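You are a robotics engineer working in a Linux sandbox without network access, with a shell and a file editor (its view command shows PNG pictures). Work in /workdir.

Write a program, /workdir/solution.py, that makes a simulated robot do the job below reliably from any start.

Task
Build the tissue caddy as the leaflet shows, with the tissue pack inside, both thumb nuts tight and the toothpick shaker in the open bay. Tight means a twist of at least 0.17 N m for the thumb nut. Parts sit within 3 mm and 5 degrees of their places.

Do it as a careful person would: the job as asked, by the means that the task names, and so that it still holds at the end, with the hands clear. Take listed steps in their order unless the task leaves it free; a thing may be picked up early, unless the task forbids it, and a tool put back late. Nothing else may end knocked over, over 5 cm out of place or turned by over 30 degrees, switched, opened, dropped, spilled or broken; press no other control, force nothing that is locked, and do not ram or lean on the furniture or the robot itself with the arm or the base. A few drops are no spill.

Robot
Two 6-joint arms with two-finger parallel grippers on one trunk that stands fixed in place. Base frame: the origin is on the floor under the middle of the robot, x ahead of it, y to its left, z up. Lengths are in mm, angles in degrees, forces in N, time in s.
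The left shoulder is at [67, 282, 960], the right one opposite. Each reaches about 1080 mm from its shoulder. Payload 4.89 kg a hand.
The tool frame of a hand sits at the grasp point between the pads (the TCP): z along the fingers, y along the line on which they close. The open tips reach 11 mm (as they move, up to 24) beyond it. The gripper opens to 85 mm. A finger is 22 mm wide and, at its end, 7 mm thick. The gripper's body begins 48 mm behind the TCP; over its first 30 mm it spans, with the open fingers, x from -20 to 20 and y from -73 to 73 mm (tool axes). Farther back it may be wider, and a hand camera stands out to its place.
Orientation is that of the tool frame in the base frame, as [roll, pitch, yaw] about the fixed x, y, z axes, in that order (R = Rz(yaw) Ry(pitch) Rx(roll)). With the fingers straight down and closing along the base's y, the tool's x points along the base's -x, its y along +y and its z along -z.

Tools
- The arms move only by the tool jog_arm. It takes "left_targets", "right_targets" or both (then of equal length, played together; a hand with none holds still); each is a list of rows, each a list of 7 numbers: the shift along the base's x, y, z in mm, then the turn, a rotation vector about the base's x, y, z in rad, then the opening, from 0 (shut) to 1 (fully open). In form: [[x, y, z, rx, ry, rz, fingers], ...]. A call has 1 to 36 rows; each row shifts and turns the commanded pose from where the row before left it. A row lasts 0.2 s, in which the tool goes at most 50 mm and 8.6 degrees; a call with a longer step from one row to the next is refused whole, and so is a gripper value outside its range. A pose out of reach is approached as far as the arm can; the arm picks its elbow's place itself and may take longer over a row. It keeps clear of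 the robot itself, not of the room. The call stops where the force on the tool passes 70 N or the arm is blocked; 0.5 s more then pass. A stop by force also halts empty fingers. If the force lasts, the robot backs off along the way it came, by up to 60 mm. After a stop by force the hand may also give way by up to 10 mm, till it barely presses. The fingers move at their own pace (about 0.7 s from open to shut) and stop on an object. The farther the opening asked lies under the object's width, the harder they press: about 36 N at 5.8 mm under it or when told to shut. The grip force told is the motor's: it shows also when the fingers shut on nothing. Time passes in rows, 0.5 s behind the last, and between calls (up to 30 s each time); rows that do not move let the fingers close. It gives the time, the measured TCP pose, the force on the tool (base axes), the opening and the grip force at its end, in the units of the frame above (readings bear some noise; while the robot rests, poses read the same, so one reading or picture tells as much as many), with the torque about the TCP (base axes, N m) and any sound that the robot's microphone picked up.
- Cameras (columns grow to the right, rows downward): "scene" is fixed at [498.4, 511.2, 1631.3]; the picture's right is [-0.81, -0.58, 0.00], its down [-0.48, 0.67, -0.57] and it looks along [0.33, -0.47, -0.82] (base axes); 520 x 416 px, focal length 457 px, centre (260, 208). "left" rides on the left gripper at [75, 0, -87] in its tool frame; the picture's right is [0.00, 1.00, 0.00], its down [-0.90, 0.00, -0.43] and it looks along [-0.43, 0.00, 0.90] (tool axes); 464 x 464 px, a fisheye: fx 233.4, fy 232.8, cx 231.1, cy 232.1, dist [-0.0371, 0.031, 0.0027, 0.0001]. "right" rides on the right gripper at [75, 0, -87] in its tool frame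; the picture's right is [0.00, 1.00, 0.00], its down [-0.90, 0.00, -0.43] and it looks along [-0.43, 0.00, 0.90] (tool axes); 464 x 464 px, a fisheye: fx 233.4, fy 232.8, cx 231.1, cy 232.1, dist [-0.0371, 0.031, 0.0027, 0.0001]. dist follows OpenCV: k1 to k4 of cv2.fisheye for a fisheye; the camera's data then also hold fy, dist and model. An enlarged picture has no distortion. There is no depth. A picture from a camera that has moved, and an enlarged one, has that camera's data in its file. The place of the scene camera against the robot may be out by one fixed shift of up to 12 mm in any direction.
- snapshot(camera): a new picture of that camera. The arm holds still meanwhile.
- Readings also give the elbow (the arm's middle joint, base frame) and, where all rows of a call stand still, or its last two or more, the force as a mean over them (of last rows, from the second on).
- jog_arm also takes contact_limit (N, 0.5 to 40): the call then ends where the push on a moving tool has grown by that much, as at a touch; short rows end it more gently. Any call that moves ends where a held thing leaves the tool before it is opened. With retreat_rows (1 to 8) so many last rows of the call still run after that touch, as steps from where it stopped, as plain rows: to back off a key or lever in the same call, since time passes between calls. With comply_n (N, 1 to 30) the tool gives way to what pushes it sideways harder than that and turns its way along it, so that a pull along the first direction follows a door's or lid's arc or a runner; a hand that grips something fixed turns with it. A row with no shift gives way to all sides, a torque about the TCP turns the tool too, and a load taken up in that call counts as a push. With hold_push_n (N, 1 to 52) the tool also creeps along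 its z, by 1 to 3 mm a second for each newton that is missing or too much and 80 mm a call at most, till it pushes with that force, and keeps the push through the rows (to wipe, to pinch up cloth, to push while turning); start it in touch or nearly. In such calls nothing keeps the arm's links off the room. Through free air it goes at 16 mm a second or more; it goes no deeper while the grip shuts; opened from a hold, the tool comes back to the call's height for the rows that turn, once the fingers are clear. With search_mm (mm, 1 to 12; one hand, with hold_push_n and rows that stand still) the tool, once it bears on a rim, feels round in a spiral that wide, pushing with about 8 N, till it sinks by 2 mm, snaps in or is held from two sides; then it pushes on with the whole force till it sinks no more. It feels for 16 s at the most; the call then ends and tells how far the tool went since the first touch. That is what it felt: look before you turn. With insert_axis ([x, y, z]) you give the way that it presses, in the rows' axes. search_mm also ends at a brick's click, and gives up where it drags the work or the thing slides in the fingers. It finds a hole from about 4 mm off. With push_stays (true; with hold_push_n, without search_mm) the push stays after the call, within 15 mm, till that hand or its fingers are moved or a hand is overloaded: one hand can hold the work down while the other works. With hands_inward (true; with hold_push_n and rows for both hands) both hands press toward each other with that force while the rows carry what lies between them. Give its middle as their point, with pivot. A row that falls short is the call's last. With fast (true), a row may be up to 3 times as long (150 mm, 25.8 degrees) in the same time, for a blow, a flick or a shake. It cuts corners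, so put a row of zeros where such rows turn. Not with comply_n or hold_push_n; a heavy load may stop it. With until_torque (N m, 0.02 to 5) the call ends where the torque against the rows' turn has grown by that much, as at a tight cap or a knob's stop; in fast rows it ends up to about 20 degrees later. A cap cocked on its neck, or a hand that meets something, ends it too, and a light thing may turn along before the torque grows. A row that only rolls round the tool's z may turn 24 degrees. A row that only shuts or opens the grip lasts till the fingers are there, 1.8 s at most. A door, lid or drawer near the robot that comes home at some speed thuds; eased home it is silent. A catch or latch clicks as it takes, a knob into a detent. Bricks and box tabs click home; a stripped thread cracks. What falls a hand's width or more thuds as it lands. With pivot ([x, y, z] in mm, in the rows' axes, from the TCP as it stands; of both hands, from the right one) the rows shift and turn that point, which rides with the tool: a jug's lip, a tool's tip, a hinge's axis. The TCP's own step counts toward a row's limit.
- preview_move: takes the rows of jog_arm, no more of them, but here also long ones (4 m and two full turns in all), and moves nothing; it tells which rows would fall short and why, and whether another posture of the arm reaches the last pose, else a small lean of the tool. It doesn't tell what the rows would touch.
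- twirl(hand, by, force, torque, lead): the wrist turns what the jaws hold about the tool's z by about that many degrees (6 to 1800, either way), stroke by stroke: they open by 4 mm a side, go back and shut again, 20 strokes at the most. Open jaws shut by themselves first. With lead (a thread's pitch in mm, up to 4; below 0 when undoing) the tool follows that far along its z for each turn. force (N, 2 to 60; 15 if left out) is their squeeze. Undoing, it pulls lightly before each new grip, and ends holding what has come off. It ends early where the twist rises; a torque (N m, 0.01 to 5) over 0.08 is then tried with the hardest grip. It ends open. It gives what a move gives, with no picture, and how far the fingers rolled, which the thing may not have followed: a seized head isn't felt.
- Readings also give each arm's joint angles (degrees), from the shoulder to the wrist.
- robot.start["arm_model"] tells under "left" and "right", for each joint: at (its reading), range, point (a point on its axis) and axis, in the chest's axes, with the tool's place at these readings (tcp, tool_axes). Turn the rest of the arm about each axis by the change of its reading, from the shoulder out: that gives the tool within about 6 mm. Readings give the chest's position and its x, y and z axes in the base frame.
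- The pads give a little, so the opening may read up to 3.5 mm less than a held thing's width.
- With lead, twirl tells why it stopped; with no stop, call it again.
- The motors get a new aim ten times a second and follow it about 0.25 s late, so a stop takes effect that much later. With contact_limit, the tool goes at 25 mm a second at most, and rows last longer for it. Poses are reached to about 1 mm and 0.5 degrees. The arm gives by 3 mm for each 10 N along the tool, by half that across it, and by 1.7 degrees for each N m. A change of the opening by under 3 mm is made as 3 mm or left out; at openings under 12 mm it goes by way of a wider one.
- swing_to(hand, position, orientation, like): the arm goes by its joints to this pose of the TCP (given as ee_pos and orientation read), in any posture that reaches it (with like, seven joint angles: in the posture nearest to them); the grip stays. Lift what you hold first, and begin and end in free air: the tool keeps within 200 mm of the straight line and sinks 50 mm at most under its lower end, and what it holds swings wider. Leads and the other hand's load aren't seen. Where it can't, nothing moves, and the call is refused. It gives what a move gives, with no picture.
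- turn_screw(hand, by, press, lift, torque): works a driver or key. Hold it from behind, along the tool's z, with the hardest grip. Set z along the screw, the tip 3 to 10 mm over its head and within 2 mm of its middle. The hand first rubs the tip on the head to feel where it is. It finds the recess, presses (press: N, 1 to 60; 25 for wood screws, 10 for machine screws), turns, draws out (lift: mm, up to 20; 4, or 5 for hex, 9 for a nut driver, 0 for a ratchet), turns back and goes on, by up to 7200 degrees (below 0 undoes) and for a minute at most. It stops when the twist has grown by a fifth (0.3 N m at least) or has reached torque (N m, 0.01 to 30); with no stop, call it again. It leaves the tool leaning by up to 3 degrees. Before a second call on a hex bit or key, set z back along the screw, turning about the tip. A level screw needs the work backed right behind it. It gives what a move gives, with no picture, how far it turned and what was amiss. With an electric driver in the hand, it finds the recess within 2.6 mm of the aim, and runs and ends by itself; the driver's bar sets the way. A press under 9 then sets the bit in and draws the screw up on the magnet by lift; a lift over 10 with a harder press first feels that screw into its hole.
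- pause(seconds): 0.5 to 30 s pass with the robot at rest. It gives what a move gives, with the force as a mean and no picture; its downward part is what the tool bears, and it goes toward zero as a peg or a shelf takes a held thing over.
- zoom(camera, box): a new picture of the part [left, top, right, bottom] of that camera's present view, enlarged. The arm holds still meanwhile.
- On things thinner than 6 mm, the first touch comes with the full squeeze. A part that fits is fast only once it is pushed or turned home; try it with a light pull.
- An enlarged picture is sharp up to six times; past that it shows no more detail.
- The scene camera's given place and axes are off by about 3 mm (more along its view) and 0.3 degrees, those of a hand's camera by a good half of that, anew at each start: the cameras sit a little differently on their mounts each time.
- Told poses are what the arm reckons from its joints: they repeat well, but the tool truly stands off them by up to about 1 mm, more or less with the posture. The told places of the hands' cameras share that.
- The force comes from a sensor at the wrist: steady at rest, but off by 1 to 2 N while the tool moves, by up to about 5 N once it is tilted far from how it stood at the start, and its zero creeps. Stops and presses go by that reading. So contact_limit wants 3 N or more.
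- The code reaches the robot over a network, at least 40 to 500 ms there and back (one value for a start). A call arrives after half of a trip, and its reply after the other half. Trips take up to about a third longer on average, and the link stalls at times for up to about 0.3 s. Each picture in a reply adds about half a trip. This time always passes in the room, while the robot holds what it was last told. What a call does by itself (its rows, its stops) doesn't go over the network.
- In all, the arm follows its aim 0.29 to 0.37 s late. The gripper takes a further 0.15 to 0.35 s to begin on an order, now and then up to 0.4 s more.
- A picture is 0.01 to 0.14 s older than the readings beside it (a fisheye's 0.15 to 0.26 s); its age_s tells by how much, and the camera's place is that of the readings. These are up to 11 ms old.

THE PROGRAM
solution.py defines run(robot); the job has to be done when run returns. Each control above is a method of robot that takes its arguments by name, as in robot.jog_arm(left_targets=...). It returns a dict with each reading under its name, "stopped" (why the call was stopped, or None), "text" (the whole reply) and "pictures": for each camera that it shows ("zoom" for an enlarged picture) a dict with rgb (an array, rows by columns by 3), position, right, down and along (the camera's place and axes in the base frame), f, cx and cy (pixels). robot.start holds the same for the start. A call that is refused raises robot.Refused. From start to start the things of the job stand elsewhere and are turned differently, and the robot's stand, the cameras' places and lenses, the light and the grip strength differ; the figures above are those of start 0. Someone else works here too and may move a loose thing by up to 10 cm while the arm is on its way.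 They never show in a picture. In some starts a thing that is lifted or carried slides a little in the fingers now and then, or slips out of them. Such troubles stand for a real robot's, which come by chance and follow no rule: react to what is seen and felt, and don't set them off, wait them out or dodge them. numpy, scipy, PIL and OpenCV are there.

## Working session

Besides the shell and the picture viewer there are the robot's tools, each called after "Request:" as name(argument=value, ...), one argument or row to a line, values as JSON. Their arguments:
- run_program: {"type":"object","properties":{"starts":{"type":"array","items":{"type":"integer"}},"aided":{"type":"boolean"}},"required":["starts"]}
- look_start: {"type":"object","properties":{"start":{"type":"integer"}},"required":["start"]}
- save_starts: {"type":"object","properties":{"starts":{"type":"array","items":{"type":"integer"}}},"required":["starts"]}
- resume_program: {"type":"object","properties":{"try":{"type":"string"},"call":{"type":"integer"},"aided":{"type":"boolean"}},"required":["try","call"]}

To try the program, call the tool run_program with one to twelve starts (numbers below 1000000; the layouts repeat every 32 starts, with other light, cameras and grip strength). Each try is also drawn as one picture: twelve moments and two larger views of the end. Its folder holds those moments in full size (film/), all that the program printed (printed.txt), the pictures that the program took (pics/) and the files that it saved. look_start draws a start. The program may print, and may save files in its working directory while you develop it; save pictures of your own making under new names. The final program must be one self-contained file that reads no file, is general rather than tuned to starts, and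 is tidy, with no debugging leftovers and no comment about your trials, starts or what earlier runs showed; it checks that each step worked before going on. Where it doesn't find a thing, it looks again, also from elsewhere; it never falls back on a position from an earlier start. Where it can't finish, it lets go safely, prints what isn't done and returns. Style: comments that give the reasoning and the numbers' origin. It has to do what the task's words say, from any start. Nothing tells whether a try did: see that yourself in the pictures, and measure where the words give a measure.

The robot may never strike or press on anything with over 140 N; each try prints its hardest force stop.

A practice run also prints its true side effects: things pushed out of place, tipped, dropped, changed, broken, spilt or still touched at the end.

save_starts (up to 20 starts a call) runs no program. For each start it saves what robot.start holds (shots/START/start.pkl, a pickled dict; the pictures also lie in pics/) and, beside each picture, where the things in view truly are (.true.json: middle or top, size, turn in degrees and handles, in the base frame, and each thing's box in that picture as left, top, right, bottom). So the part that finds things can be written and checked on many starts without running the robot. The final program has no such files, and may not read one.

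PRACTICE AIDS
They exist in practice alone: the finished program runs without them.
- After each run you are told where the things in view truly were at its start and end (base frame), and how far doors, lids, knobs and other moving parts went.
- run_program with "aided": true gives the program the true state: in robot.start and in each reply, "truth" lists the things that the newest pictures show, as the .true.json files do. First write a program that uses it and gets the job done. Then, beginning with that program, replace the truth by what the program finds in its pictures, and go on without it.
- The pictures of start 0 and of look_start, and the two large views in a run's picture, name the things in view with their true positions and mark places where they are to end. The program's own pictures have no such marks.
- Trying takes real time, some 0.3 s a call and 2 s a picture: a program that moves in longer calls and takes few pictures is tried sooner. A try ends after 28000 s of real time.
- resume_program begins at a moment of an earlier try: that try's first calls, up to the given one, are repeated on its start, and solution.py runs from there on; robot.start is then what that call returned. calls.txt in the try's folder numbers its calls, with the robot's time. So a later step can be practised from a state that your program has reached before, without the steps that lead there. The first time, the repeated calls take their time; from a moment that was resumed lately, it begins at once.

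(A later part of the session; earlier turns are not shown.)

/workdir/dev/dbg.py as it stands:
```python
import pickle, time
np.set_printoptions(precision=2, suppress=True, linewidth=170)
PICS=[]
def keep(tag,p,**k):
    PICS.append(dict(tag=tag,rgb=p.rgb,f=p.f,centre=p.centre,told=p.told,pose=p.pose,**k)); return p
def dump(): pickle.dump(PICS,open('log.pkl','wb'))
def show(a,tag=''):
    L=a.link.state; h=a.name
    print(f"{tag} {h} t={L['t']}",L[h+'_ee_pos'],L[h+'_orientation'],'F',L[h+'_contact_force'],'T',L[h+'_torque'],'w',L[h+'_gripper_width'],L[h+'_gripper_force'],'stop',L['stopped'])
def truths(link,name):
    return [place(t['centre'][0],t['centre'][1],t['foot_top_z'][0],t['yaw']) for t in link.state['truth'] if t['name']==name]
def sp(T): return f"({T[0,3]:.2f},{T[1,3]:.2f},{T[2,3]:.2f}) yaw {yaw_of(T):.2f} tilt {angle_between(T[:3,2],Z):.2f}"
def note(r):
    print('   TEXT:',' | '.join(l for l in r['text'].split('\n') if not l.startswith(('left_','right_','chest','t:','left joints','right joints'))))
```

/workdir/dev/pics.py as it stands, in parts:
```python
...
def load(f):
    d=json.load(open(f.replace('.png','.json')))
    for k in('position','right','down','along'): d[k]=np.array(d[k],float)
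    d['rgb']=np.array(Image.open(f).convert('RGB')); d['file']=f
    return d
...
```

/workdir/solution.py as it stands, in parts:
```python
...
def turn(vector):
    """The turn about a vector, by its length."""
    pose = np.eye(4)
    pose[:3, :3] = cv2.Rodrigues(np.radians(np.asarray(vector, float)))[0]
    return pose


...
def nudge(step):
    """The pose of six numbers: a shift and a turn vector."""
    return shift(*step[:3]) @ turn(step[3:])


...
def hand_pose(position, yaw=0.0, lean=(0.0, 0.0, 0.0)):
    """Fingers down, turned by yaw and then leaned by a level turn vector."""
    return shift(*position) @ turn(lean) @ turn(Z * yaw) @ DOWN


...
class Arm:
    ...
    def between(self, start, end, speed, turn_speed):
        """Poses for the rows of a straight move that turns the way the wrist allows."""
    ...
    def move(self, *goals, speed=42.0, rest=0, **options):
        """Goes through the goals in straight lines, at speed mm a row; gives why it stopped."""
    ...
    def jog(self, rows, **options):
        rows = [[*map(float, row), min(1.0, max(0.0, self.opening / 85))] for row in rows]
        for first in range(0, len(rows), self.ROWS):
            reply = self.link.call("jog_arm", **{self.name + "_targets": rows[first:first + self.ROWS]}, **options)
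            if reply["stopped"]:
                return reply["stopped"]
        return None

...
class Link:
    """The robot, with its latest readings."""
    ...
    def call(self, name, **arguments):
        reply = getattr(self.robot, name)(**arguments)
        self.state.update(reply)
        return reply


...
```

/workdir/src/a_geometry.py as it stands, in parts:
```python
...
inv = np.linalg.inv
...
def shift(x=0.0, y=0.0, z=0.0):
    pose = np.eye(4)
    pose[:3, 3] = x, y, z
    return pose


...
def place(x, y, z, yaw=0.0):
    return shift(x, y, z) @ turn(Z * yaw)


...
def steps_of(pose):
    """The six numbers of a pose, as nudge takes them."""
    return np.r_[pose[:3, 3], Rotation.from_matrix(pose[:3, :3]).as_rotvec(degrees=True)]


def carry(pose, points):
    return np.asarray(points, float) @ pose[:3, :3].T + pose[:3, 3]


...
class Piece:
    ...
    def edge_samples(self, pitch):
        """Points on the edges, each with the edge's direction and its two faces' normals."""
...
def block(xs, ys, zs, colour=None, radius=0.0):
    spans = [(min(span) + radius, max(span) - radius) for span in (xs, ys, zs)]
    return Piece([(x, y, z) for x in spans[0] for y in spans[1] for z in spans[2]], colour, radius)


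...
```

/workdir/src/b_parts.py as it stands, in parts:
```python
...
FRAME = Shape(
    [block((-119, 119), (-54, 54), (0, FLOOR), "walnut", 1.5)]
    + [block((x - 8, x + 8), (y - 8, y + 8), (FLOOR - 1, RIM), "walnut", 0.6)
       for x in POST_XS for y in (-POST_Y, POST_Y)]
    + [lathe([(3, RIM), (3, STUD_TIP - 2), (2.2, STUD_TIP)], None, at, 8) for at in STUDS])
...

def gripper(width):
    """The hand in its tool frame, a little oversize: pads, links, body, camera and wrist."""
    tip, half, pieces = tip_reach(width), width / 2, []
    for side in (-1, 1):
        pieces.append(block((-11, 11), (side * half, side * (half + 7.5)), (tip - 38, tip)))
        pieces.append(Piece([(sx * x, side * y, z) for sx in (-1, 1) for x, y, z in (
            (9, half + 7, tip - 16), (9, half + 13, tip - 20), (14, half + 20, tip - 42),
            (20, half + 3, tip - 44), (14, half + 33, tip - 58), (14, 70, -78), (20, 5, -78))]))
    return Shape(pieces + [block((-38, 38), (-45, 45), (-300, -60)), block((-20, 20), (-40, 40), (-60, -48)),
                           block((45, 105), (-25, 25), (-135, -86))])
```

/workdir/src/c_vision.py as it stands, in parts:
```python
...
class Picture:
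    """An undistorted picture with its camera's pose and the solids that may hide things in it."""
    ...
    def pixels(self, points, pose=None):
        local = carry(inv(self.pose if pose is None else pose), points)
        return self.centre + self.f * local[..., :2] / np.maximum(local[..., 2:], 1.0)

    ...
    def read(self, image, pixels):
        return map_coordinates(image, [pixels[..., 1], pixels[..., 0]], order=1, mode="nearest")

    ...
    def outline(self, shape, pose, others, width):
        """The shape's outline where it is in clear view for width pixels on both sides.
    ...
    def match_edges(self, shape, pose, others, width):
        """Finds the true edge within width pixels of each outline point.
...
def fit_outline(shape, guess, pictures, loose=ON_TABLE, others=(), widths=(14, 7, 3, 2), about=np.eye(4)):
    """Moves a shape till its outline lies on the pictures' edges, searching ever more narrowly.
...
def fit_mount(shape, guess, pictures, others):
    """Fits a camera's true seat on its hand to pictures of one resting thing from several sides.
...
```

View /workdir/tmp/a.png

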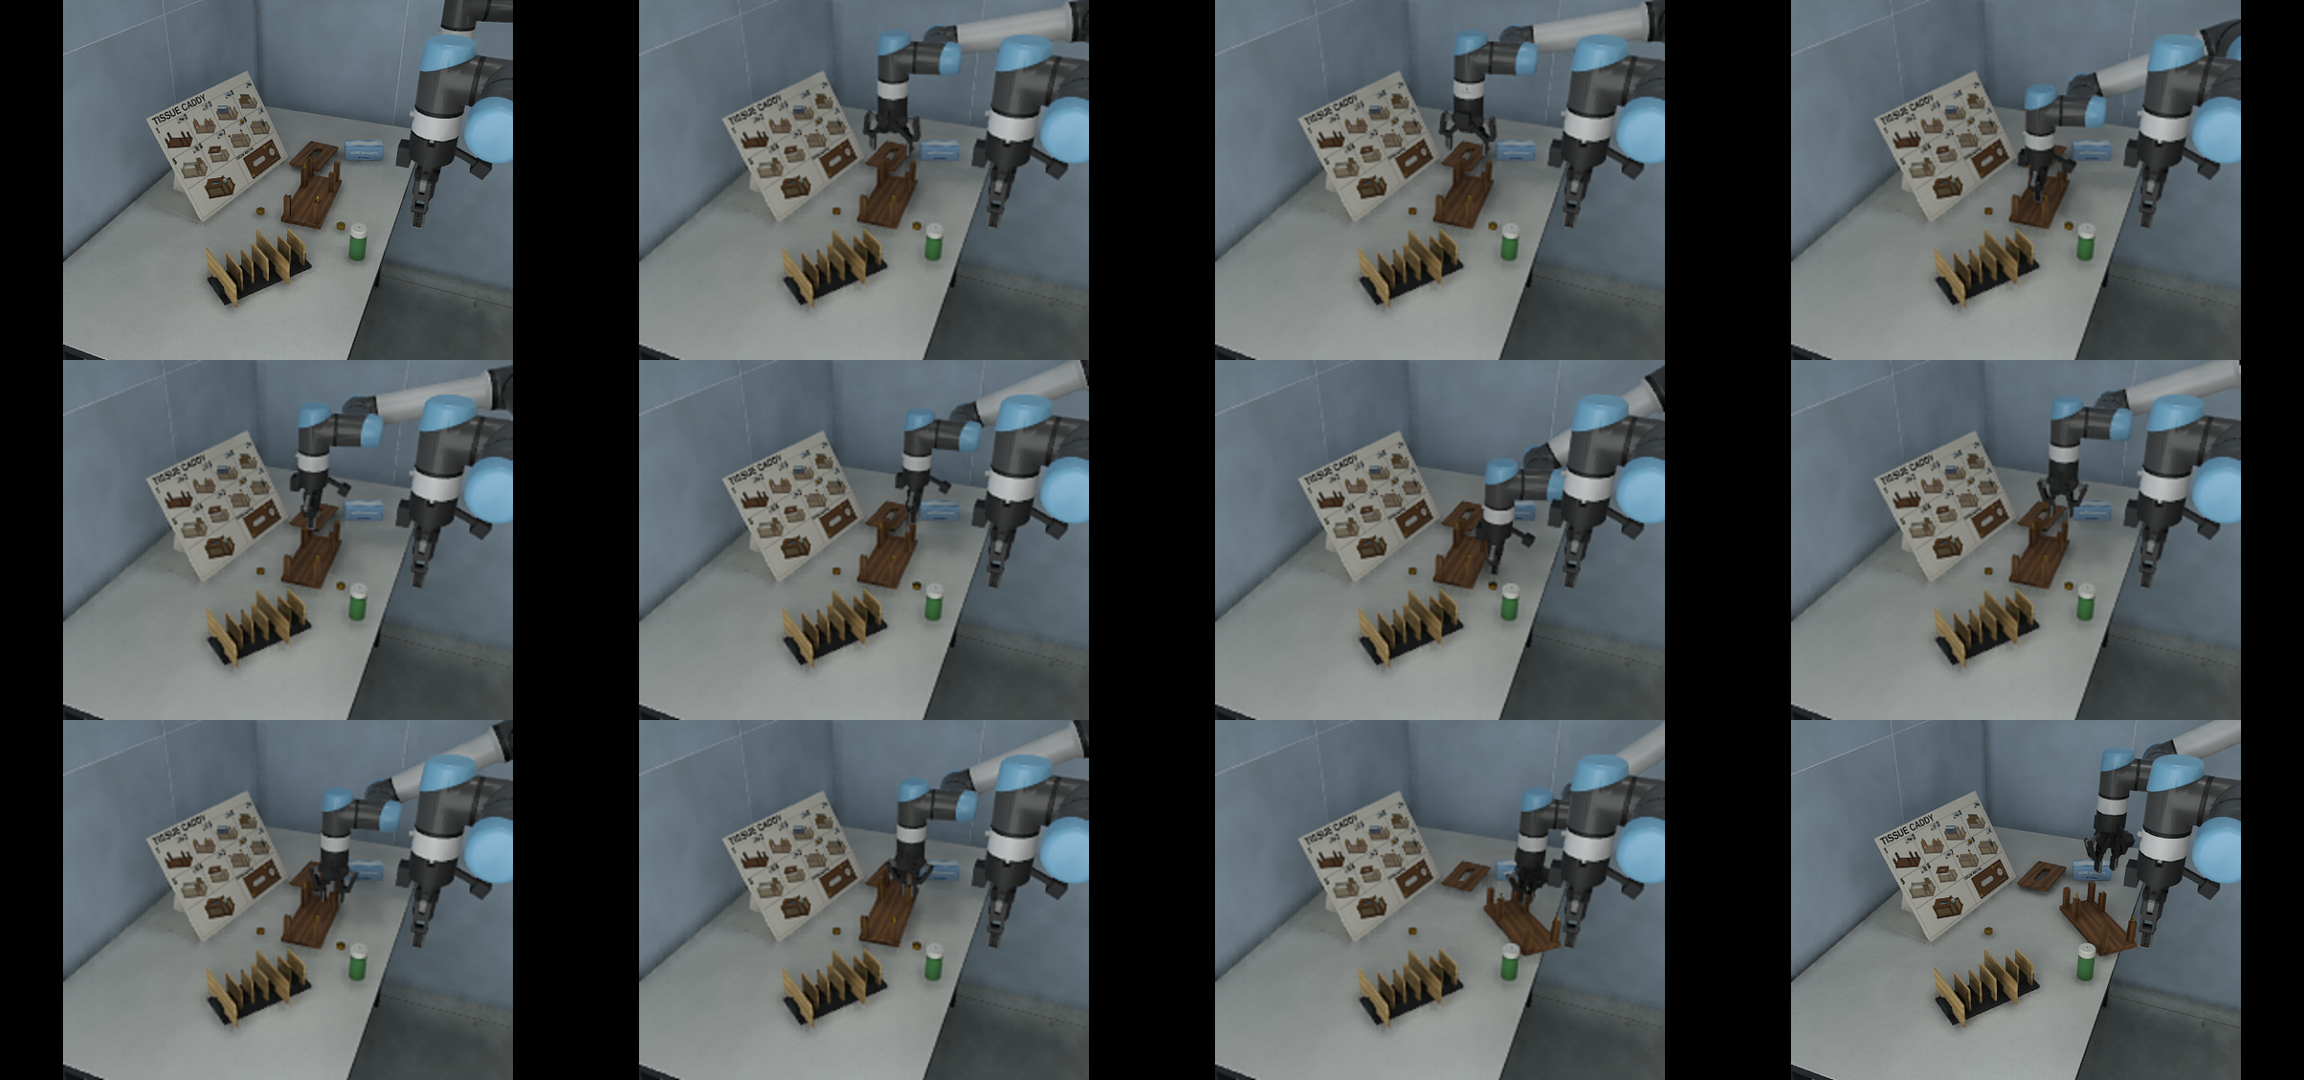

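```bash
cd /workdir && python3 - <<'EOF'
import re
s=open('src/b_parts.py').read()
s=s.replace('''def gripper(width):
    """The hand in its tool frame, a little oversize: pads, links, body, camera and wrist."""''','''def gripper(width):
    """The hand in its tool frame, a little oversize: pads, links and body."""''')
s=s.replace('''block((-20, 20), (-40, 40), (-60, -48)),
                           block((45, 105), (-25, 25), (-135, -86))])''','''block((-20, 20), (-40, 40), (-60, -48))])''')
open('src/b_parts.py','w').write(s)
EOF
cat > dev/off.py <<'EOF'
import glob,pickle,time,sys
for f in sorted(glob.glob('/workdir/src/[a-y]_*.py')): exec(compile(open(f).read(),f,'exec'))
exec(open('/workdir/dev/dbg.py').read())
from PIL import Image
def mkpic(d,white=None,blockers=None):
    T=d['told']
    if white is None: white=d.get('white')
    p=Picture(dict(rgb=d['rgb'],f=d['f'],cx=d['centre'][0]+.5,cy=d['centre'][1]+.5,position=T[:3,3],right=T[:3,0],down=T[:3,1],along=T[:3,2]),white,inv(T)@d['pose'],[(gripper(d['w']),d['hand'])] if blockers is None else blockers)
    return p
def draw(p,items,scale=2,gam=.7):
    im=cv2.resize((255*(p.rgb/255.)**gam).astype(np.uint8),None,fx=scale,fy=scale,interpolation=cv2.INTER_CUBIC)
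    def pt(q,c): cv2.circle(im,tuple(int(round(v*8)) for v in (q+.5)*scale-.5),8,c,-1,cv2.LINE_AA,3)
    for it in items:
        shape,pose=it[:2]; others=it[2] if len(it)>2 else ()
        for q in p.outline(shape,pose,others,3)[1]: pt(q,(255,0,0))
        for q in p.match_edges(shape,pose,others,2)[1]: pt(q,(0,255,0))
    return im
def wire(p,im,shape,pose,scale=2,c=(255,255,0)):
    for pc in shape.pieces:
        W=carry(pose,pc.edge_samples(3)[:,0]); W=W[(W-p.eye)@p.pose[:3,2]>10]
        for q in p.pixels(W):
            if abs(q).max()<3000: cv2.circle(im,tuple(int(v) for v in (q+.5)*scale),1,c,-1)
def save(ims,cols=2,name='/workdir/tmp/a.png'):
    h=max(i.shape[0] for i in ims); w=max(i.shape[1] for i in ims); rows=(len(ims)+cols-1)//cols
    M=np.zeros((h*rows,w*cols,3),np.uint8)
    for k,i in enumerate(ims): M[k//cols*h:k//cols*h+i.shape[0],k%cols*w:k%cols*w+i.shape[1]]=i if i.ndim==3 else i[...,None]
    Image.fromarray(M).save(name)
EOF
cat > tmp/t.py <<'EOF'
exec(open('dev/off.py').read())
D=pickle.load(open('runs/009_start12/log.pkl','rb'))
white=np.log(np.median(D[0]['rgb'][:100].reshape(-1,3),axis=0)+4)
P=[mkpic(d,white) for d in D]
t=time.time(); m,f=fit_mount(FRAME,place(820,-103,740,-87),P[:3],[]); print(steps_of(m),sp(f.pose),f.share,f.count,time.time()-t)
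for p in P[:3]:
    t=time.time(); g=fit_outline(FRAME,f.pose,[p]); print(sp(g.pose),g.share,g.count,time.time()-t)
P[3].pose=P[3].told@m
g=fit_outline(FRAME,shift(z=20)@f.pose,[P[3]],np.array([10,10,10,5,5,5]),widths=(25,25,14,7,3,2)); print(sp(g.pose),g.share,g.count,carry(g.pose,FRAME.pieces[0].corners)[:,2])
ims=[draw(p,[(FRAME,f.pose)],1.5) for p in P[:3]]+[draw(P[3],[(FRAME,g.pose)],1.5)]
wire(P[1],ims[1],*P[1].blockers[0],1.5); wire(P[3],ims[3],*P[3].blockers[0],1.5)
save(ims)
EOF
python3 tmp/t.py
```

```text
[ 1.41  0.36 -2.94 -0.    0.06  0.02] (821.56,-102.50,739.91) yaw -87.30 tilt 0.12 0.9201520912547528 726 0.22770166397094727
(821.74,-102.84,739.67) yaw -87.27 tilt 0.18 0.9222222222222223 249 0.0641622543334961
(821.59,-102.39,739.95) yaw -87.26 tilt 0.13 0.9330708661417323 237 0.057504892349243164
(821.49,-102.47,739.96) yaw -87.31 tilt 0.09 0.9735849056603774 258 0.05119132995605469
(820.53,-111.13,758.27) yaw -86.57 tilt 9.42 0.9695431472081218 191 [740.85 753.68 740.21 753.03 779.29 792.11 778.64 791.47]
```

View /workdir/tmp/a.png

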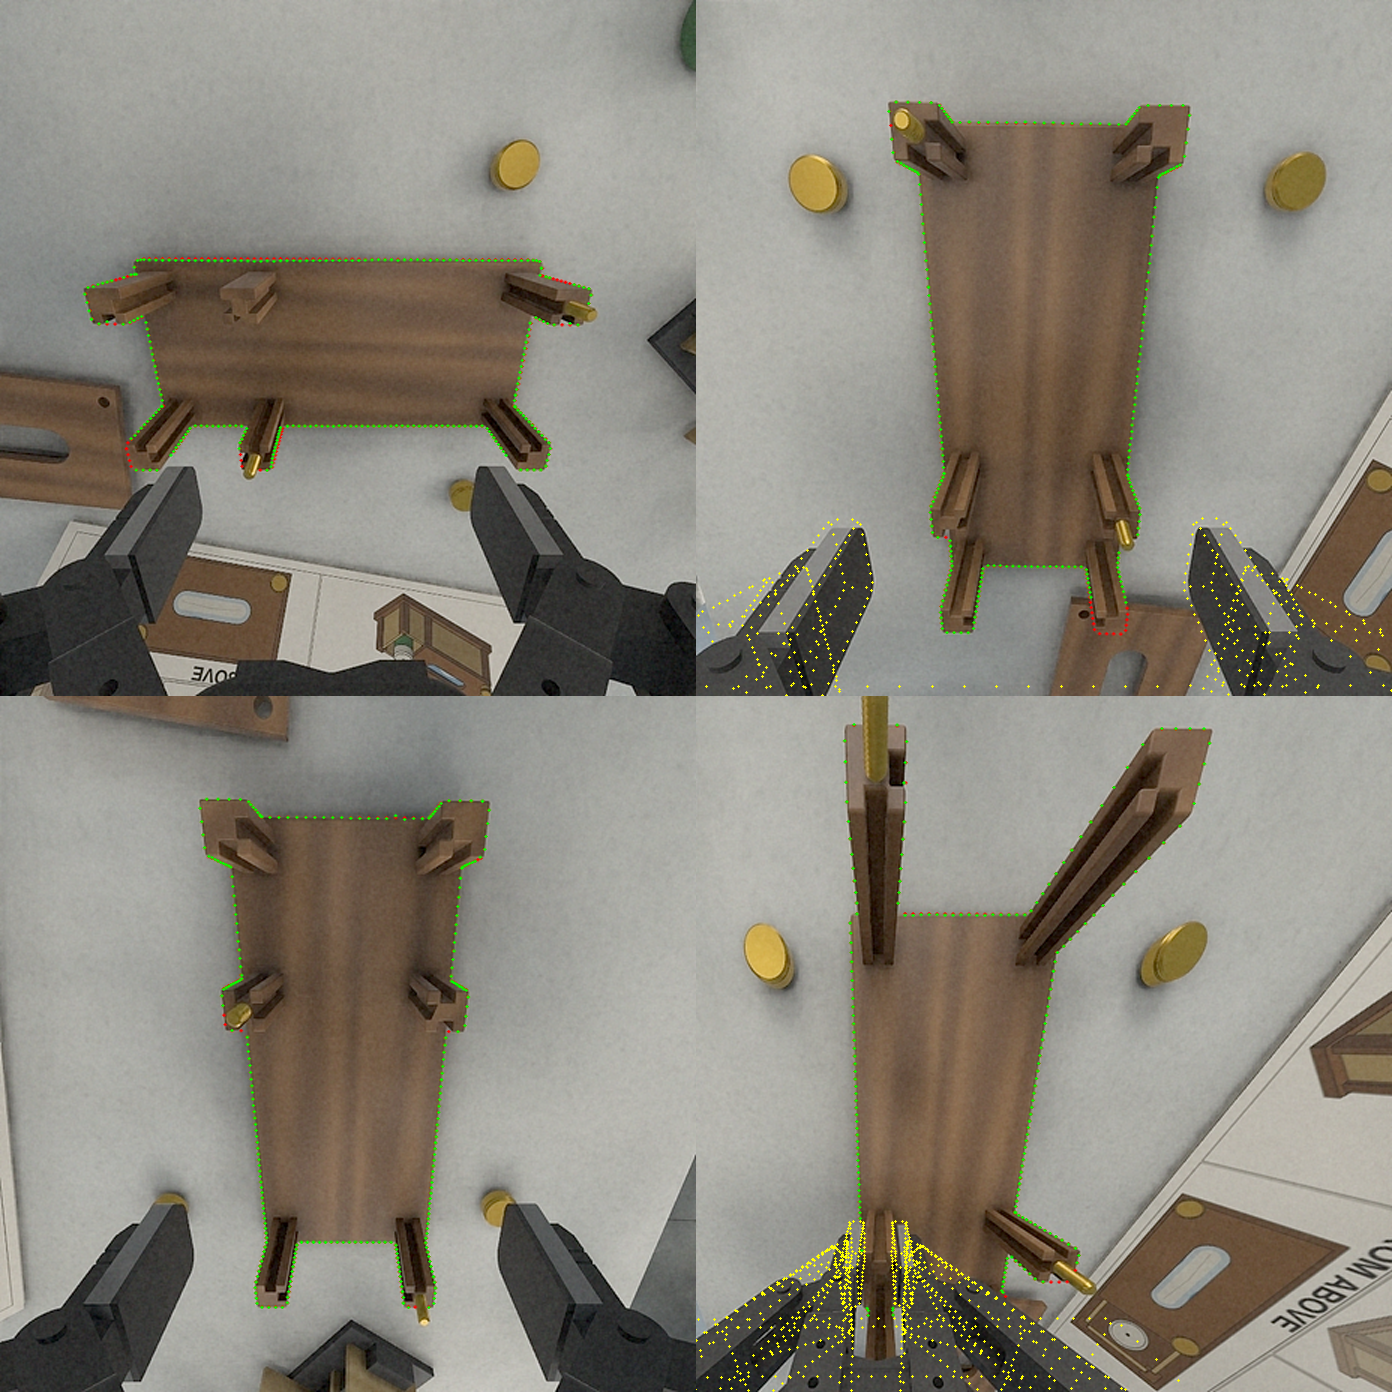

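```bash
cd /workdir && cat > dev/e3.py <<'EOF'
def run(robot):
    link=Link(robot); a=Arm(link,'left'); a.white=np.zeros(3)
    def s(tag,goal):
        print(tag,'t',link.state['t'],'err',steps_of(a.pose@inv(goal))[3:],a.pose[:3,3]-goal[:3,3],link.state['left_joint angles'])
    g=hand_pose((720,0,920),20); p0=a.pose
    a.move(g); s('move',g)
    for i in range(2): link.call('pause',seconds=.5); s('pause',g)
    a.jog([np.zeros(6)]); s('zero row',g)
    for d in ([.3,0,0],[.3,0,0],[.3,0,0],[-.3,0,0],[-.3,0,0],[-.3,0,0],[0,.3,0],[0,.3,0],[0,-.3,0],[0,-.3,0],[0,0,-10],[0,0,-10],[0,0,-10],[0,0,30]):
        g=shift(*d)@g; a.jog([np.r_[d,0,0,0]]); s(str(d),g)
    for d in (.15,.15,.15,-.15,-.15,-.15):
        g=g@turn(Z*-d); a.jog([np.r_[0,0,0,0,0,math.radians(d)]]); s('yaw %g'%d,g)
    for d in (.15,.15,-.15,-.15):
        g=shift(*g[:3,3])@turn(X*d)@shift(*-g[:3,3])@g; a.jog([np.r_[0,0,0,math.radians(d),0,0]]); s('rx %g'%d,g)
    for k in range(3):
        for d in ([40,30,0],[-40,-30,0]):
            g=shift(*(3*np.array(d)))@g; a.jog([np.r_[d,0,0,0]]*3); s(str(d),g)
    a.opening=0; a.move(hand_pose((690,-80,900)),hand_pose((690,-80,780)))
    a.move(hand_pose((690,-80,750)),speed=4,contact_limit=4); print(link.state['stopped']); note(link.state); print(link.state.keys()); show(a)
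    link.call('pause',seconds=.5); show(a)
    a.jog([np.r_[0,0,10,0,0,0]]); show(a)
EOF
cat src/[a-d]_*.py dev/dbg.py dev/e3.py > solution.py
```

```text
(no output)
```

Request:
run_program(
  starts=[12],
)

```text
start 12: the program ran to its end; ended at 41 s after 38 calls; force stops 0; side effects: none; picture: runs/010_start12/film.png
truly, at the start (base frame, mm): caddy frame middle [820.0, -103.0, 787.0], turned -87.0 degrees; cross panel middle [781.0, 142.0, 779.0], turned -37.0 degrees; cross panel middle [838.0, 219.0, 779.0], turned -37.0 degrees; cross panel middle [876.0, 271.0, 779.0], turned -37.0 degrees; long panel middle [895.0, 296.0, 779.0], turned -37.0 degrees; long panel middle [819.0, 194.0, 779.0], turned -37.0 degrees; short panel middle [800.0, 168.0, 779.0], turned -37.0 degrees; short panel middle [857.0, 245.0, 779.0], turned -37.0 degrees; tissue pack middle [754.0, -409.0, 765.0], turned -160.0 degrees; slotted lid middle [895.0, -334.0, 756.0], turned -95.0 degrees; toothpick shaker middle [648.0, 78.0, 783.0], turned -32.0 degrees; thumb nut middle [714.0, -12.0, 747.0], turned 134.0 degrees; thumb nut middle [934.0, 1.0, 747.0], turned -52.0 degrees; panel stand middle [838.0, 219.0, 753.0], turned -127.0 degrees
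truly, at the end (base frame, mm): caddy frame middle [820.0, -103.0, 787.0], turned -87.0 degrees; cross panel middle [781.0, 142.0, 779.0], turned -37.0 degrees; cross panel middle [838.0, 219.0, 779.0], turned -37.0 degrees; cross panel middle [876.0, 271.0, 779.0], turned -37.0 degrees; long panel middle [895.0, 296.0, 779.0], turned -37.0 degrees; long panel middle [819.0, 194.0, 779.0], turned -37.0 degrees; short panel middle [800.0, 168.0, 779.0], turned -37.0 degrees; short panel middle [857.0, 245.0, 779.0], turned -37.0 degrees; tissue pack middle [754.0, -409.0, 765.0], turned -160.0 degrees; slotted lid middle [895.0, -334.0, 756.0], turned -95.0 degrees; toothpick shaker middle [648.0, 78.0, 783.0], turned -32.0 degrees; thumb nut middle [714.0, -12.0, 747.0], turned 134.0 degrees; thumb nut middle [934.0, 1.0, 747.0], turned -52.0 degrees; lid rest middle [895.0, -334.0, 746.0], turned -95.0 degrees; panel stand middle [838.0, 219.0, 753.0], turned -127.0 degrees; leaflet middle [1111.0, -126.0, 873.0], turned -101.0 degrees
0, 62.0, 105.6, 89.9, 42.6]
yaw -0.15 t 23.2 err [-0.07  0.19  0.  ] [-0.1  0.3 -0.3] [22.5, 43.6, 0.0, 62.0, 105.6, 89.9, 42.6]
rx 0.15 t 24.1 err [-0.22  0.19  0.  ] [-0.1  0.3 -0.3] [22.5, 43.6, 0.0, 62.0, 105.6, 89.9, 42.6]
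rx 0.15 t 25.0 err [-0.37  0.19  0.  ] [-0.1  0.3 -0.3] [22.5, 43.6, 0.0, 62.0, 105.6, 89.9, 42.6]
rx -0.15 t 25.8 err [-0.22  0.19  0.  ] [-0.1  0.3 -0.3] [22.5, 43.6, 0.0, 62.0, 105.6, 89.9, 42.6]
rx -0.15 t 26.7 err [-0.07  0.19  0.  ] [-0.1  0.3 -0.3] [22.5, 43.6, 0.0, 62.0, 105.6, 89.9, 42.6]
[40, 30, 0] t 28.2 err [-0.16  0.15  0.1 ] [ 0.   0.4 -0.2] [13.7, 54.8, 0.0, 41.5, 96.1, 89.8, 33.8]
[-40, -30, 0] t 29.5 err [0.  0.  0.1] [-0.5  0.6 -0.9] [22.6, 43.6, 0.0, 62.3, 105.8, 90.0, 42.7]
[40, 30, 0] t 30.8 err [-0.2   0.25  0.  ] [-0.3  1.3  0. ] [13.7, 54.7, 0.0, 41.7, 96.1, 89.7, 33.7]
[-40, -30, 0] t 32.1 err [0.  0.  0.1] [-0.5  0.7 -0.5] [22.6, 43.5, 0.0, 62.3, 105.8, 90.0, 42.6]
[40, 30, 0] t 33.4 err [-0.2   0.25  0.  ] [-0.3  0.5  0.7] [13.7, 54.7, 0.0, 41.5, 96.0, 89.7, 33.7]
[-40, -30, 0] t 34.7 err [0.  0.  0.1] [-0.2  0.9 -0.7] [22.6, 43.5, 0.0, 62.2, 105.8, 90.0, 42.6]
stopped in row 7 (left hand): the force on the tool changed by as much as was asked; the commanded pose now lies on the row's line, as far along as the tool got
   TEXT: stopped in row 7 (left hand): the force on the tool changed by as much as was asked; the commanded pose now lies on the row's line, as far along as the tool got
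dict_keys(['stopped', 'text', 't', 'left_ee_pos', 'left_orientation', 'left_contact_force', 'left_torque', 'left_gripper_width', 'left_gripper_force', 'left_joint angles', 'left_elbow', 'right_ee_pos', 'right_orientation', 'right_contact_force', 'right_torque', 'right_gripper_width', 'right_gripper_force', 'right_joint angles', 'right_elbow', 'chest position', 'chest axes', 'pictures', 'arm_model', 'lenses', "left joints allow a turn about the tool's z of", 'left_mean force', 'right_mean force', 'stopped in row 7 (left hand)'])
 left t=39.0 [690.3, -80.5, 763.0] [-180.0, 0.1, 180.0] F [-0.2, -0.3, 1.3] T [0.07, 0.04, 0.01] w 0.0 19.7 stop stopped in row 7 (left hand): the force on the tool changed by as much as was asked; the commanded pose now lies on the row's line, as far along as the tool got
 left t=40.1 [690.3, -80.5, 763.0] [-180.0, 0.1, 180.0] F [0.3, 0.0, 0.6] T [0.01, 0.05, 0.0] w 0.0 19.5 stop None
 left t=41.0 [690.0, -80.3, 773.3] [-180.0, 0.1, 180.0] F [0.0, 0.3, 0.2] T [-0.05, 0.03, 0.0] w 0.0 19.2 stop None
```

```bash
cd /workdir && cat $(ls -d runs/* | tail -1)/printed.txt | cut -c1-900
```

```text
move t 2.5 err [ 0.03  0.22 -0.  ] [-0.5 -0.2 -0.1] [22.6, 43.7, 0.0, 61.8, 105.3, 89.9, 42.7]
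pause t 3.5 err [-0.07  0.19  0.  ] [-0.5  0.3 -0.2] [22.6, 43.6, 0.0, 62.1, 105.6, 89.9, 42.6]
pause t 4.6 err [-0.07  0.19  0.  ] [-0.5  0.3 -0.2] [22.6, 43.6, 0.0, 62.1, 105.6, 89.9, 42.6]
zero row t 5.5 err [-0.07  0.19  0.  ] [-0.5  0.3 -0.2] [22.6, 43.6, 0.0, 62.1, 105.6, 89.9, 42.6]
[0.3, 0, 0] t 6.4 err [-0.07  0.19  0.  ] [ 0.1  0.5 -0.2] [22.5, 43.7, 0.0, 61.9, 105.5, 89.9, 42.6]
[0.3, 0, 0] t 7.3 err [-0.07  0.19  0.  ] [-0.3  0.5 -0.3] [22.5, 43.7, 0.0, 61.9, 105.5, 89.9, 42.6]
[0.3, 0, 0] t 8.1 err [-0.07  0.19  0.  ] [-0.5  0.5 -0.3] [22.5, 43.7, 0.0, 61.9, 105.5, 89.9, 42.6]
[-0.3, 0, 0] t 9.1 err [-0.07  0.19  0.  ] [-0.2  0.5 -0.3] [22.5, 43.7, 0.0, 61.9, 105.5, 89.9, 42.6]
[-0.3, 0, 0] t 9.9 err [-0.07  0.19  0.  ] [ 0.1  0.5 -0.3] [22.5, 43.7, 0.0, 61.9, 105.5, 89.9, 42.6]
[-0.3, 0, 0] t 10.8 err [-0.07  0.19  0.  ] [ 0.4  0.5 -0.3] [22.5, 43.7, 0.0, 61.9, 105.5, 89.9, 42.6]
[0, 0.3, 0] t 11.7 err [-0.07  0.19  0.  ] [ 0.4  0.2 -0.3] [22.5, 43.7, 0.0, 61.9, 105.5, 89.9, 42.6]
[0, 0.3, 0] t 12.6 err [-0.07  0.19  0.  ] [-0.1  0.8 -0.3] [22.5, 43.6, 0.0, 62.1, 105.6, 89.9, 42.5]
[0, -0.3, 0] t 13.5 err [-0.07  0.19  0.  ] [-0.1  1.1 -0.2] [22.5, 43.6, 0.0, 62.1, 105.6, 89.9, 42.5]
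[0, -0.3, 0] t 14.4 err [-0.07  0.19  0.  ] [ 0.4  0.4 -0.1] [22.5, 43.7, 0.0, 61.9, 105.5, 89.9, 42.6]
[0, 0, -10] t 15.2 err [-0.07  0.19  0.  ] [0.  0.5 0.1] [22.5, 44.1, 0.0, 62.7, 106.7, 89.9, 42.6]
[0, 0, -10] t 16.1 err [-0.07  0.19  0.  ] [0.2 0.4 0.3] [22.5, 44.5, 0.0, 63.4, 107.8, 89.9, 42.6]
[0, 0, -10] t 17.0 err [-0.07  0.19  0.  ] [ 0.2  0.5 -0.5] [22.5, 45.0, 0.0, 64.1, 109.0, 89.9, 42.6]
[0, 0, 30] t 17.9 err [-0.13  0.06  0.  ] [ 0.1  0.4 -0.5] [22.5, 43.6, 0.0, 62.1, 105.6, 89.9, 42.6]
yaw 0.15 t 18.8 err [-0.07  0.19 -0.15] [-0.1  0.3 -0.3] [22.5, 43.6, 0.0, 62.0, 105.6, 89.9, 42.6]
yaw 0.15 t 19.7 err [-0.07  0.19 -0.3 ] [-0.1  0.4 -0.3] [22.5, 43.6, 0.0, 62.0, 105.6, 89.9, 42.6]
yaw 0.15 t 20.6 err [-0.07  0.19  0.15] [-0.1  0.3 -0.3] [22.5, 43.6, 0.0, 62.0, 105.6, 89.9, 43.1]
yaw -0.15 t 21.4 err [-0.07  0.19  0.2 ] [-0.1  0.3 -0.3] [22.5, 43.6, 0.0, 62.0, 105.6, 89.9, 43.1]
yaw -0.15 t 22.3 err [-0.07  0.19 -0.15] [-0.1  0.3 -0.3] [22.5, 43.6, 0.0, 62.0, 105.6, 89.9, 42.6]
yaw -0.15 t 23.2 err [-0.07  0.19  0.  ] [-0.1  0.3 -0.3] [22.5, 43.6, 0.0, 62.0, 105.6, 89.9, 42.6]
rx 0.15 t 24.1 err [-0.22  0.19  0.  ] [-0.1  0.3 -0.3] [22.5, 43.6, 0.0, 62.0, 105.6, 89.9, 42.6]
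rx 0.15 t 25.0 err [-0.37  0.19  0.  ] [-0.1  0.3 -0.3] [22.5, 43.6, 0.0, 62.0, 105.6, 89.9, 42.6]
rx -0.15 t 25.8 err [-0.22  0.19  0.  ] [-0.1  0.3 -0.3] [22.5, 43.6, 0.0, 62.0, 105.6, 89.9, 42.6]
rx -0.15 t 26.7 err [-0.07  0.19  0.  ] [-0.1  0.3 -0.3] [22.5, 43.6, 0.0, 62.0, 105.6, 89.9, 42.6]
[40, 30, 0] t 28.2 err [-0.16  0.15  0.1 ] [ 0.   0.4 -0.2] [13.7, 54.8, 0.0, 41.5, 96.1, 89.8, 33.8]
[-40, -30, 0] t 29.5 err [0.  0.  0.1] [-0.5  0.6 -0.9] [22.6, 43.6, 0.0, 62.3, 105.8, 90.0, 42.7]
[40, 30, 0] t 30.8 err [-0.2   0.25  0.  ] [-0.3  1.3  0. ] [13.7, 54.7, 0.0, 41.7, 96.1, 89.7, 33.7]
[-40, -30, 0] t 32.1 err [0.  0.  0.1] [-0.5  0.7 -0.5] [22.6, 43.5, 0.0, 62.3, 105.8, 90.0, 42.6]
[40, 30, 0] t 33.4 err [-0.2   0.25  0.  ] [-0.3  0.5  0.7] [13.7, 54.7, 0.0, 41.5, 96.0, 89.7, 33.7]
[-40, -30, 0] t 34.7 err [0.  0.  0.1] [-0.2  0.9 -0.7] [22.6, 43.5, 0.0, 62.2, 105.8, 90.0, 42.6]
stopped in row 7 (left hand): the force on the tool changed by as much as was asked; the commanded pose now lies on the row's line, as far along as the tool got
   TEXT: stopped in row 7 (left hand): the force on the tool changed by as much as was asked; the commanded pose now lies on the row's line, as far along as the tool got
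dict_keys(['stopped', 'text', 't', 'left_ee_pos', 'left_orientation', 'left_contact_force', 'left_torque', 'left_gripper_width', 'left_gripper_force', 'left_joint angles', 'left_elbow', 'right_ee_pos', 'right_orientation', 'right_contact_force', 'right_torque', 'right_gripper_width', 'right_gripper_force', 'right_joint angles', 'right_elbow', 'chest position', 'chest axes', 'pictures', 'arm_model', 'lenses', "left joints allow a turn about the tool's z of", 'left_mean force', 'right_mean force', 'stopped in row 7 (left hand)'])
 left t=39.0 [690.3, -80.5, 763.0] [-180.0, 0.1, 180.0] F [-0.2, -0.3, 1.3] T [0.07, 0.04, 0.01] w 0.0 19.7 stop stopped in row 7 (left hand): the force on the tool changed by as much as was asked; the commanded pose now lies on the row's line, as far along as the tool got
 left t=40.1 [690.3, -80.5, 763.0] [-180.0, 0.1, 180.0] F [0.3, 0.0, 0.6] T [0.01, 0.05, 0.0] w 0.0 19.5 stop None
 left t=41.0 [690.0, -80.3, 773.3] [-180.0, 0.1, 180.0] F [0.0, 0.3, 0.2] T [-0.05, 0.03, 0.0] w 0.0 19.2 stop None
```

```bash
cd /workdir && cat > dev/e3.py <<'EOF'
def run(robot):
    link=Link(robot); a=Arm(link,'left'); a.white=np.zeros(3)
    rng=np.random.default_rng(0)
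    def err(goal): return np.r_[a.pose[:3,3]-goal[:3,3],steps_of(a.pose@inv(goal))[3:]]
    def row(v): return np.r_[v[:3],np.radians(v[3:])]
    Z6=np.zeros(6)
    for mode in ('up4','up12','yaw3'):
      print(mode)
      for k in range(3):
        g=hand_pose((700+rng.uniform(-50,50),rng.uniform(-80,80),930),rng.uniform(-90,90))
        a.move(g,rest=2); out=[err(g)]
        for i in range(3):
            e=err(g)
            x={'up4':np.r_[0,0,4,0,0,0],'up12':np.r_[0,0,12,0,0,0],'yaw3':np.r_[0,0,4,0,0,3]}[mode]
            a.jog([row(x-e),row(-x),Z6,Z6]); out.append(err(g))
        print(' ',*out)
        v=(4,2,1)[k]; out=[]
        for i in range(3):
            g=shift(z=-8)@g; a.jog([row(np.r_[0,0,-v,0,0,0])]*(8//v),contact_limit=5); out.append(err(g))
        print('    desc',v,*out)
EOF
cat src/[a-d]_*.py dev/dbg.py dev/e3.py > solution.py
```

```text
(no output)
```

Request:
run_program(
  starts=[12],
  aided=true,
)

```text
start 12: the program ran to its end; ended at 117 s after 63 calls; force stops 0; side effects: none; picture: runs/011_start12/film.png
truly, at the start (base frame, mm): caddy frame middle [820.0, -103.0, 787.0], turned -87.0 degrees; cross panel middle [781.0, 142.0, 779.0], turned -37.0 degrees; cross panel middle [838.0, 219.0, 779.0], turned -37.0 degrees; cross panel middle [876.0, 271.0, 779.0], turned -37.0 degrees; long panel middle [895.0, 296.0, 779.0], turned -37.0 degrees; long panel middle [819.0, 194.0, 779.0], turned -37.0 degrees; short panel middle [800.0, 168.0, 779.0], turned -37.0 degrees; short panel middle [857.0, 245.0, 779.0], turned -37.0 degrees; tissue pack middle [754.0, -409.0, 765.0], turned -160.0 degrees; slotted lid middle [895.0, -334.0, 756.0], turned -95.0 degrees; toothpick shaker middle [648.0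, 78.0, 783.0], turned -32.0 degrees; thumb nut middle [714.0, -12.0, 747.0], turned 134.0 degrees; thumb nut middle [934.0, 1.0, 747.0], turned -52.0 degrees; panel stand middle [838.0, 219.0, 753.0], turned -127.0 degrees
truly, at the end (base frame, mm): caddy frame middle [820.0, -103.0, 787.0], turned -87.0 degrees; cross panel middle [781.0, 142.0, 779.0], turned -37.0 degrees; cross panel middle [838.0, 219.0, 779.0], turned -37.0 degrees; cross panel middle [876.0, 271.0, 779.0], turned -37.0 degrees; long panel middle [895.0, 296.0, 779.0], turned -37.0 degrees; long panel middle [819.0, 194.0, 779.0], turned -37.0 degrees; short panel middle [800.0, 168.0, 779.0], turned -37.0 degrees; short panel middle [857.0, 245.0, 779.0], turned -37.0 degrees; tissue pack middle [754.0, -409.0, 765.0], turned -160.0 degrees; slotted lid middle [895.0, -334.0, 756.0], turned -95.0 degrees; toothpick shaker middle [648.0, 78.0, 783.0], turned -32.0 degrees; thumb nut middle [714.0, -12.0, 747.0], turned 134.0 degrees; thumb nut middle [934.0, 1.0, 747.0], turned -52.0 degrees; panel stand middle [838.0, 219.0, 753.0], turned -127.0 degrees; lid rest middle [895.0, -334.0, 746.0], turned -95.0 degrees; leaflet middle [1111.0, -126.0, 873.0], turned -101.0 degrees
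-0.4   0.23 -0.7  -0.01  0.1   0.32] [ 0.3   0.43  0.7  -0.01  0.1  -0.18] [-0.6  -0.17 -0.9  -0.01  0.1  -0.18] [ 0.7  -0.47  0.8   0.15 -0.38 -0.18]
    desc 4 [ 0.8  -0.27  0.9   0.15 -0.38 -0.18] [ 0.7  -0.37  0.6   0.14 -0.28 -0.18] [ 0.6  -0.77  0.6   0.14 -0.28 -0.18]
  [0.35 1.38 0.4  0.03 0.1  0.2 ] [ 0.25 -1.02  0.3   0.03  0.1   0.2 ] [-0.35  0.68  0.2   0.03  0.1  -0.3 ] [ 0.05 -0.42 -0.2   0.21 -0.37  0.2 ]
    desc 2 [ 0.05 -0.42 -0.4   0.21 -0.37  0.2 ] [-0.05 -0.42 -0.6   0.21 -0.37  0.2 ] [ 0.15 -0.32  0.3   0.21 -0.37  0.2 ]
  [ 0.14 -0.42 -0.7  -0.11  0.09 -0.25] [ 0.04 -0.22  0.1  -0.11  0.09 -0.25] [ 0.04  0.48  0.3  -0.11  0.09  0.25] [-0.06  0.18 -0.5  -0.11  0.09  0.25]
    desc 1 [-0.16  0.28 -1.   -0.11  0.09  0.25] [-0.06  0.18 -0.5  -0.11  0.09  0.25] [-0.06  0.18 -0.3  -0.11  0.09  0.25]
up12
  [-0.11 -0.54 -0.1  -0.2  -0.5  -0.29] [-0.41 -0.54  0.    0.1   0.2   0.21] [ 0.19  0.36  0.   -0.4  -0.   -0.29] [-0.11 -0.34  0.1   0.3  -0.2   0.21]
    desc 4 [-0.11 -0.54  0.    0.3  -0.1   0.21] [-0.11 -0.54 -0.3   0.3  -0.1   0.21] [-0.21 -0.64 -0.6   0.3  -0.1   0.21]
  [ 1.06  0.83 -0.3   0.01  0.14 -0.24] [-0.24  0.03  0.4   0.19 -0.37  0.26] [-0.24 -0.27 -0.3   0.01  0.14 -0.24] [ 0.06 -0.17  0.    0.01  0.14  0.26]
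    desc 2 [-0.24  0.03  0.5   0.01  0.14  0.26] [ 0.16 -0.07  0.2   0.01  0.14  0.26] [-0.14  0.03  0.    0.01  0.14  0.26]
  [ 0.23 -0.01 -0.3  -0.4  -0.05  0.04] [ 0.33 -0.11  0.5   0.09  0.11  0.04] [ 0.33 -0.11  0.1   0.09  0.11  0.04] [-0.67 -0.41 -0.3   0.1   0.01 -0.46]
    desc 1 [-0.57  0.59 -0.5  -0.    0.   -0.46] [-0.77  0.09  0.2  -0.    0.   -0.46] [-0.57  0.19  0.3  -0.    0.   -0.46]
yaw3
  [-0.37 -0.13 -0.1  -0.2  -0.02  0.1 ] [ 0.93  0.47  0.2  -0.1  -0.01  0.  ] [-0.27 -0.13 -0.3   0.09  0.11  0.1 ] [-0.27 -0.13 -0.2   0.1   0.01 -0.1 ]
    desc 4 [-0.27 -0.03  0.4   0.09  0.11 -0.1 ] [-0.07 -0.13  0.3   0.1   0.01 -0.1 ] [-0.27 -0.03  0.1   0.09  0.11 -0.1 ]
  [ 0.77 -0.8  -0.1  -0.04  0.09  0.01] [ 0.47  0.4   0.4  -0.04  0.09  0.01] [-0.13 -0.1   0.2   0.04 -0.09 -0.09] [-0.23 -0.1  -1.    0.04 -0.09  0.11]
    desc 2 [-0.43  0.2  -0.1   0.04 -0.09  0.11] [-0.13 -0.2  -0.3   0.04 -0.09  0.11] [-0.33 -0.1  -0.6   0.04 -0.09  0.11]
  [ 0.26 -0.29  0.2   0.1   0.2   0.1 ] [ 0.26 -0.29  0.2   0.    0.2   0.1 ] [-0.74  0.41 -0.3  -0.2  -0.3  -0.2 ] [0.76 0.61 0.   0.   0.2  0.1 ]
    desc 1 [0.46 0.51 0.2  0.   0.2  0.1 ] [ 0.26  0.31 -0.3   0.    0.2   0.1 ] [-0.04 -0.09  0.3   0.    0.2   0.1 ]
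```

```bash
cd /workdir && cat $(ls -d runs/* | tail -1)/printed.txt | head -9| cut -c1-900
```

```text
up4
  [-0.4   0.23 -0.7  -0.01  0.1   0.32] [ 0.3   0.43  0.7  -0.01  0.1  -0.18] [-0.6  -0.17 -0.9  -0.01  0.1  -0.18] [ 0.7  -0.47  0.8   0.15 -0.38 -0.18]
    desc 4 [ 0.8  -0.27  0.9   0.15 -0.38 -0.18] [ 0.7  -0.37  0.6   0.14 -0.28 -0.18] [ 0.6  -0.77  0.6   0.14 -0.28 -0.18]
  [0.35 1.38 0.4  0.03 0.1  0.2 ] [ 0.25 -1.02  0.3   0.03  0.1   0.2 ] [-0.35  0.68  0.2   0.03  0.1  -0.3 ] [ 0.05 -0.42 -0.2   0.21 -0.37  0.2 ]
    desc 2 [ 0.05 -0.42 -0.4   0.21 -0.37  0.2 ] [-0.05 -0.42 -0.6   0.21 -0.37  0.2 ] [ 0.15 -0.32  0.3   0.21 -0.37  0.2 ]
  [ 0.14 -0.42 -0.7  -0.11  0.09 -0.25] [ 0.04 -0.22  0.1  -0.11  0.09 -0.25] [ 0.04  0.48  0.3  -0.11  0.09  0.25] [-0.06  0.18 -0.5  -0.11  0.09  0.25]
    desc 1 [-0.16  0.28 -1.   -0.11  0.09  0.25] [-0.06  0.18 -0.5  -0.11  0.09  0.25] [-0.06  0.18 -0.3  -0.11  0.09  0.25]
up12
  [-0.11 -0.54 -0.1  -0.2  -0.5  -0.29] [-0.41 -0.54  0.    0.1   0.2   0.21] [ 0.19  0.36  0.   -0.4  -0.   -0.29] [-0.11 -0.34  0.1   0.3  -0.2   0.21]
```

```bash
cd /workdir && cat > dev/e3.py <<'EOF'
def run(robot):
    link=Link(robot); a=Arm(link,'left'); a.white=np.zeros(3)
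    rng=np.random.default_rng(0)
    def err(goal): return np.r_[a.pose[:3,3]-goal[:3,3],steps_of(a.pose@inv(goal))[3:]]
    def row(A,B): return np.r_[B[:3,3]-A[:3,3],np.radians(steps_of(B@inv(A))[3:])]
    Z6=np.zeros(6); aim=a.pose
    for x in ([3,3,-3,1.5,1.5,1.5],[4.5,4.5,-4.5,2.2,2.2,2.2]):
      print(x)
      for k in range(5):
        g=hand_pose((700+rng.uniform(-50,50),rng.uniform(-80,80),930),rng.uniform(-90,90))
        P=[aim]+a.between(aim,g,40,8); a.jog([row(A,B) for A,B in zip(P,P[1:])]+[Z6]); out=[err(g)]
        o=g@nudge(np.array(x,float))
        for i in range(1):
            a.jog([row(g,o),Z6,row(o,g),Z6]); out.append(err(g))
        v=(4,2,1,4,8)[k]
        g=shift(z=-8)@g; a.jog([np.r_[0,0,-v,0,0,0]]*(8//v),contact_limit=5); out.append(err(g))
        print(v,*out); aim=g
EOF
cat src/[a-d]_*.py dev/dbg.py dev/e3.py > solution.py
```

```text
(no output)
```

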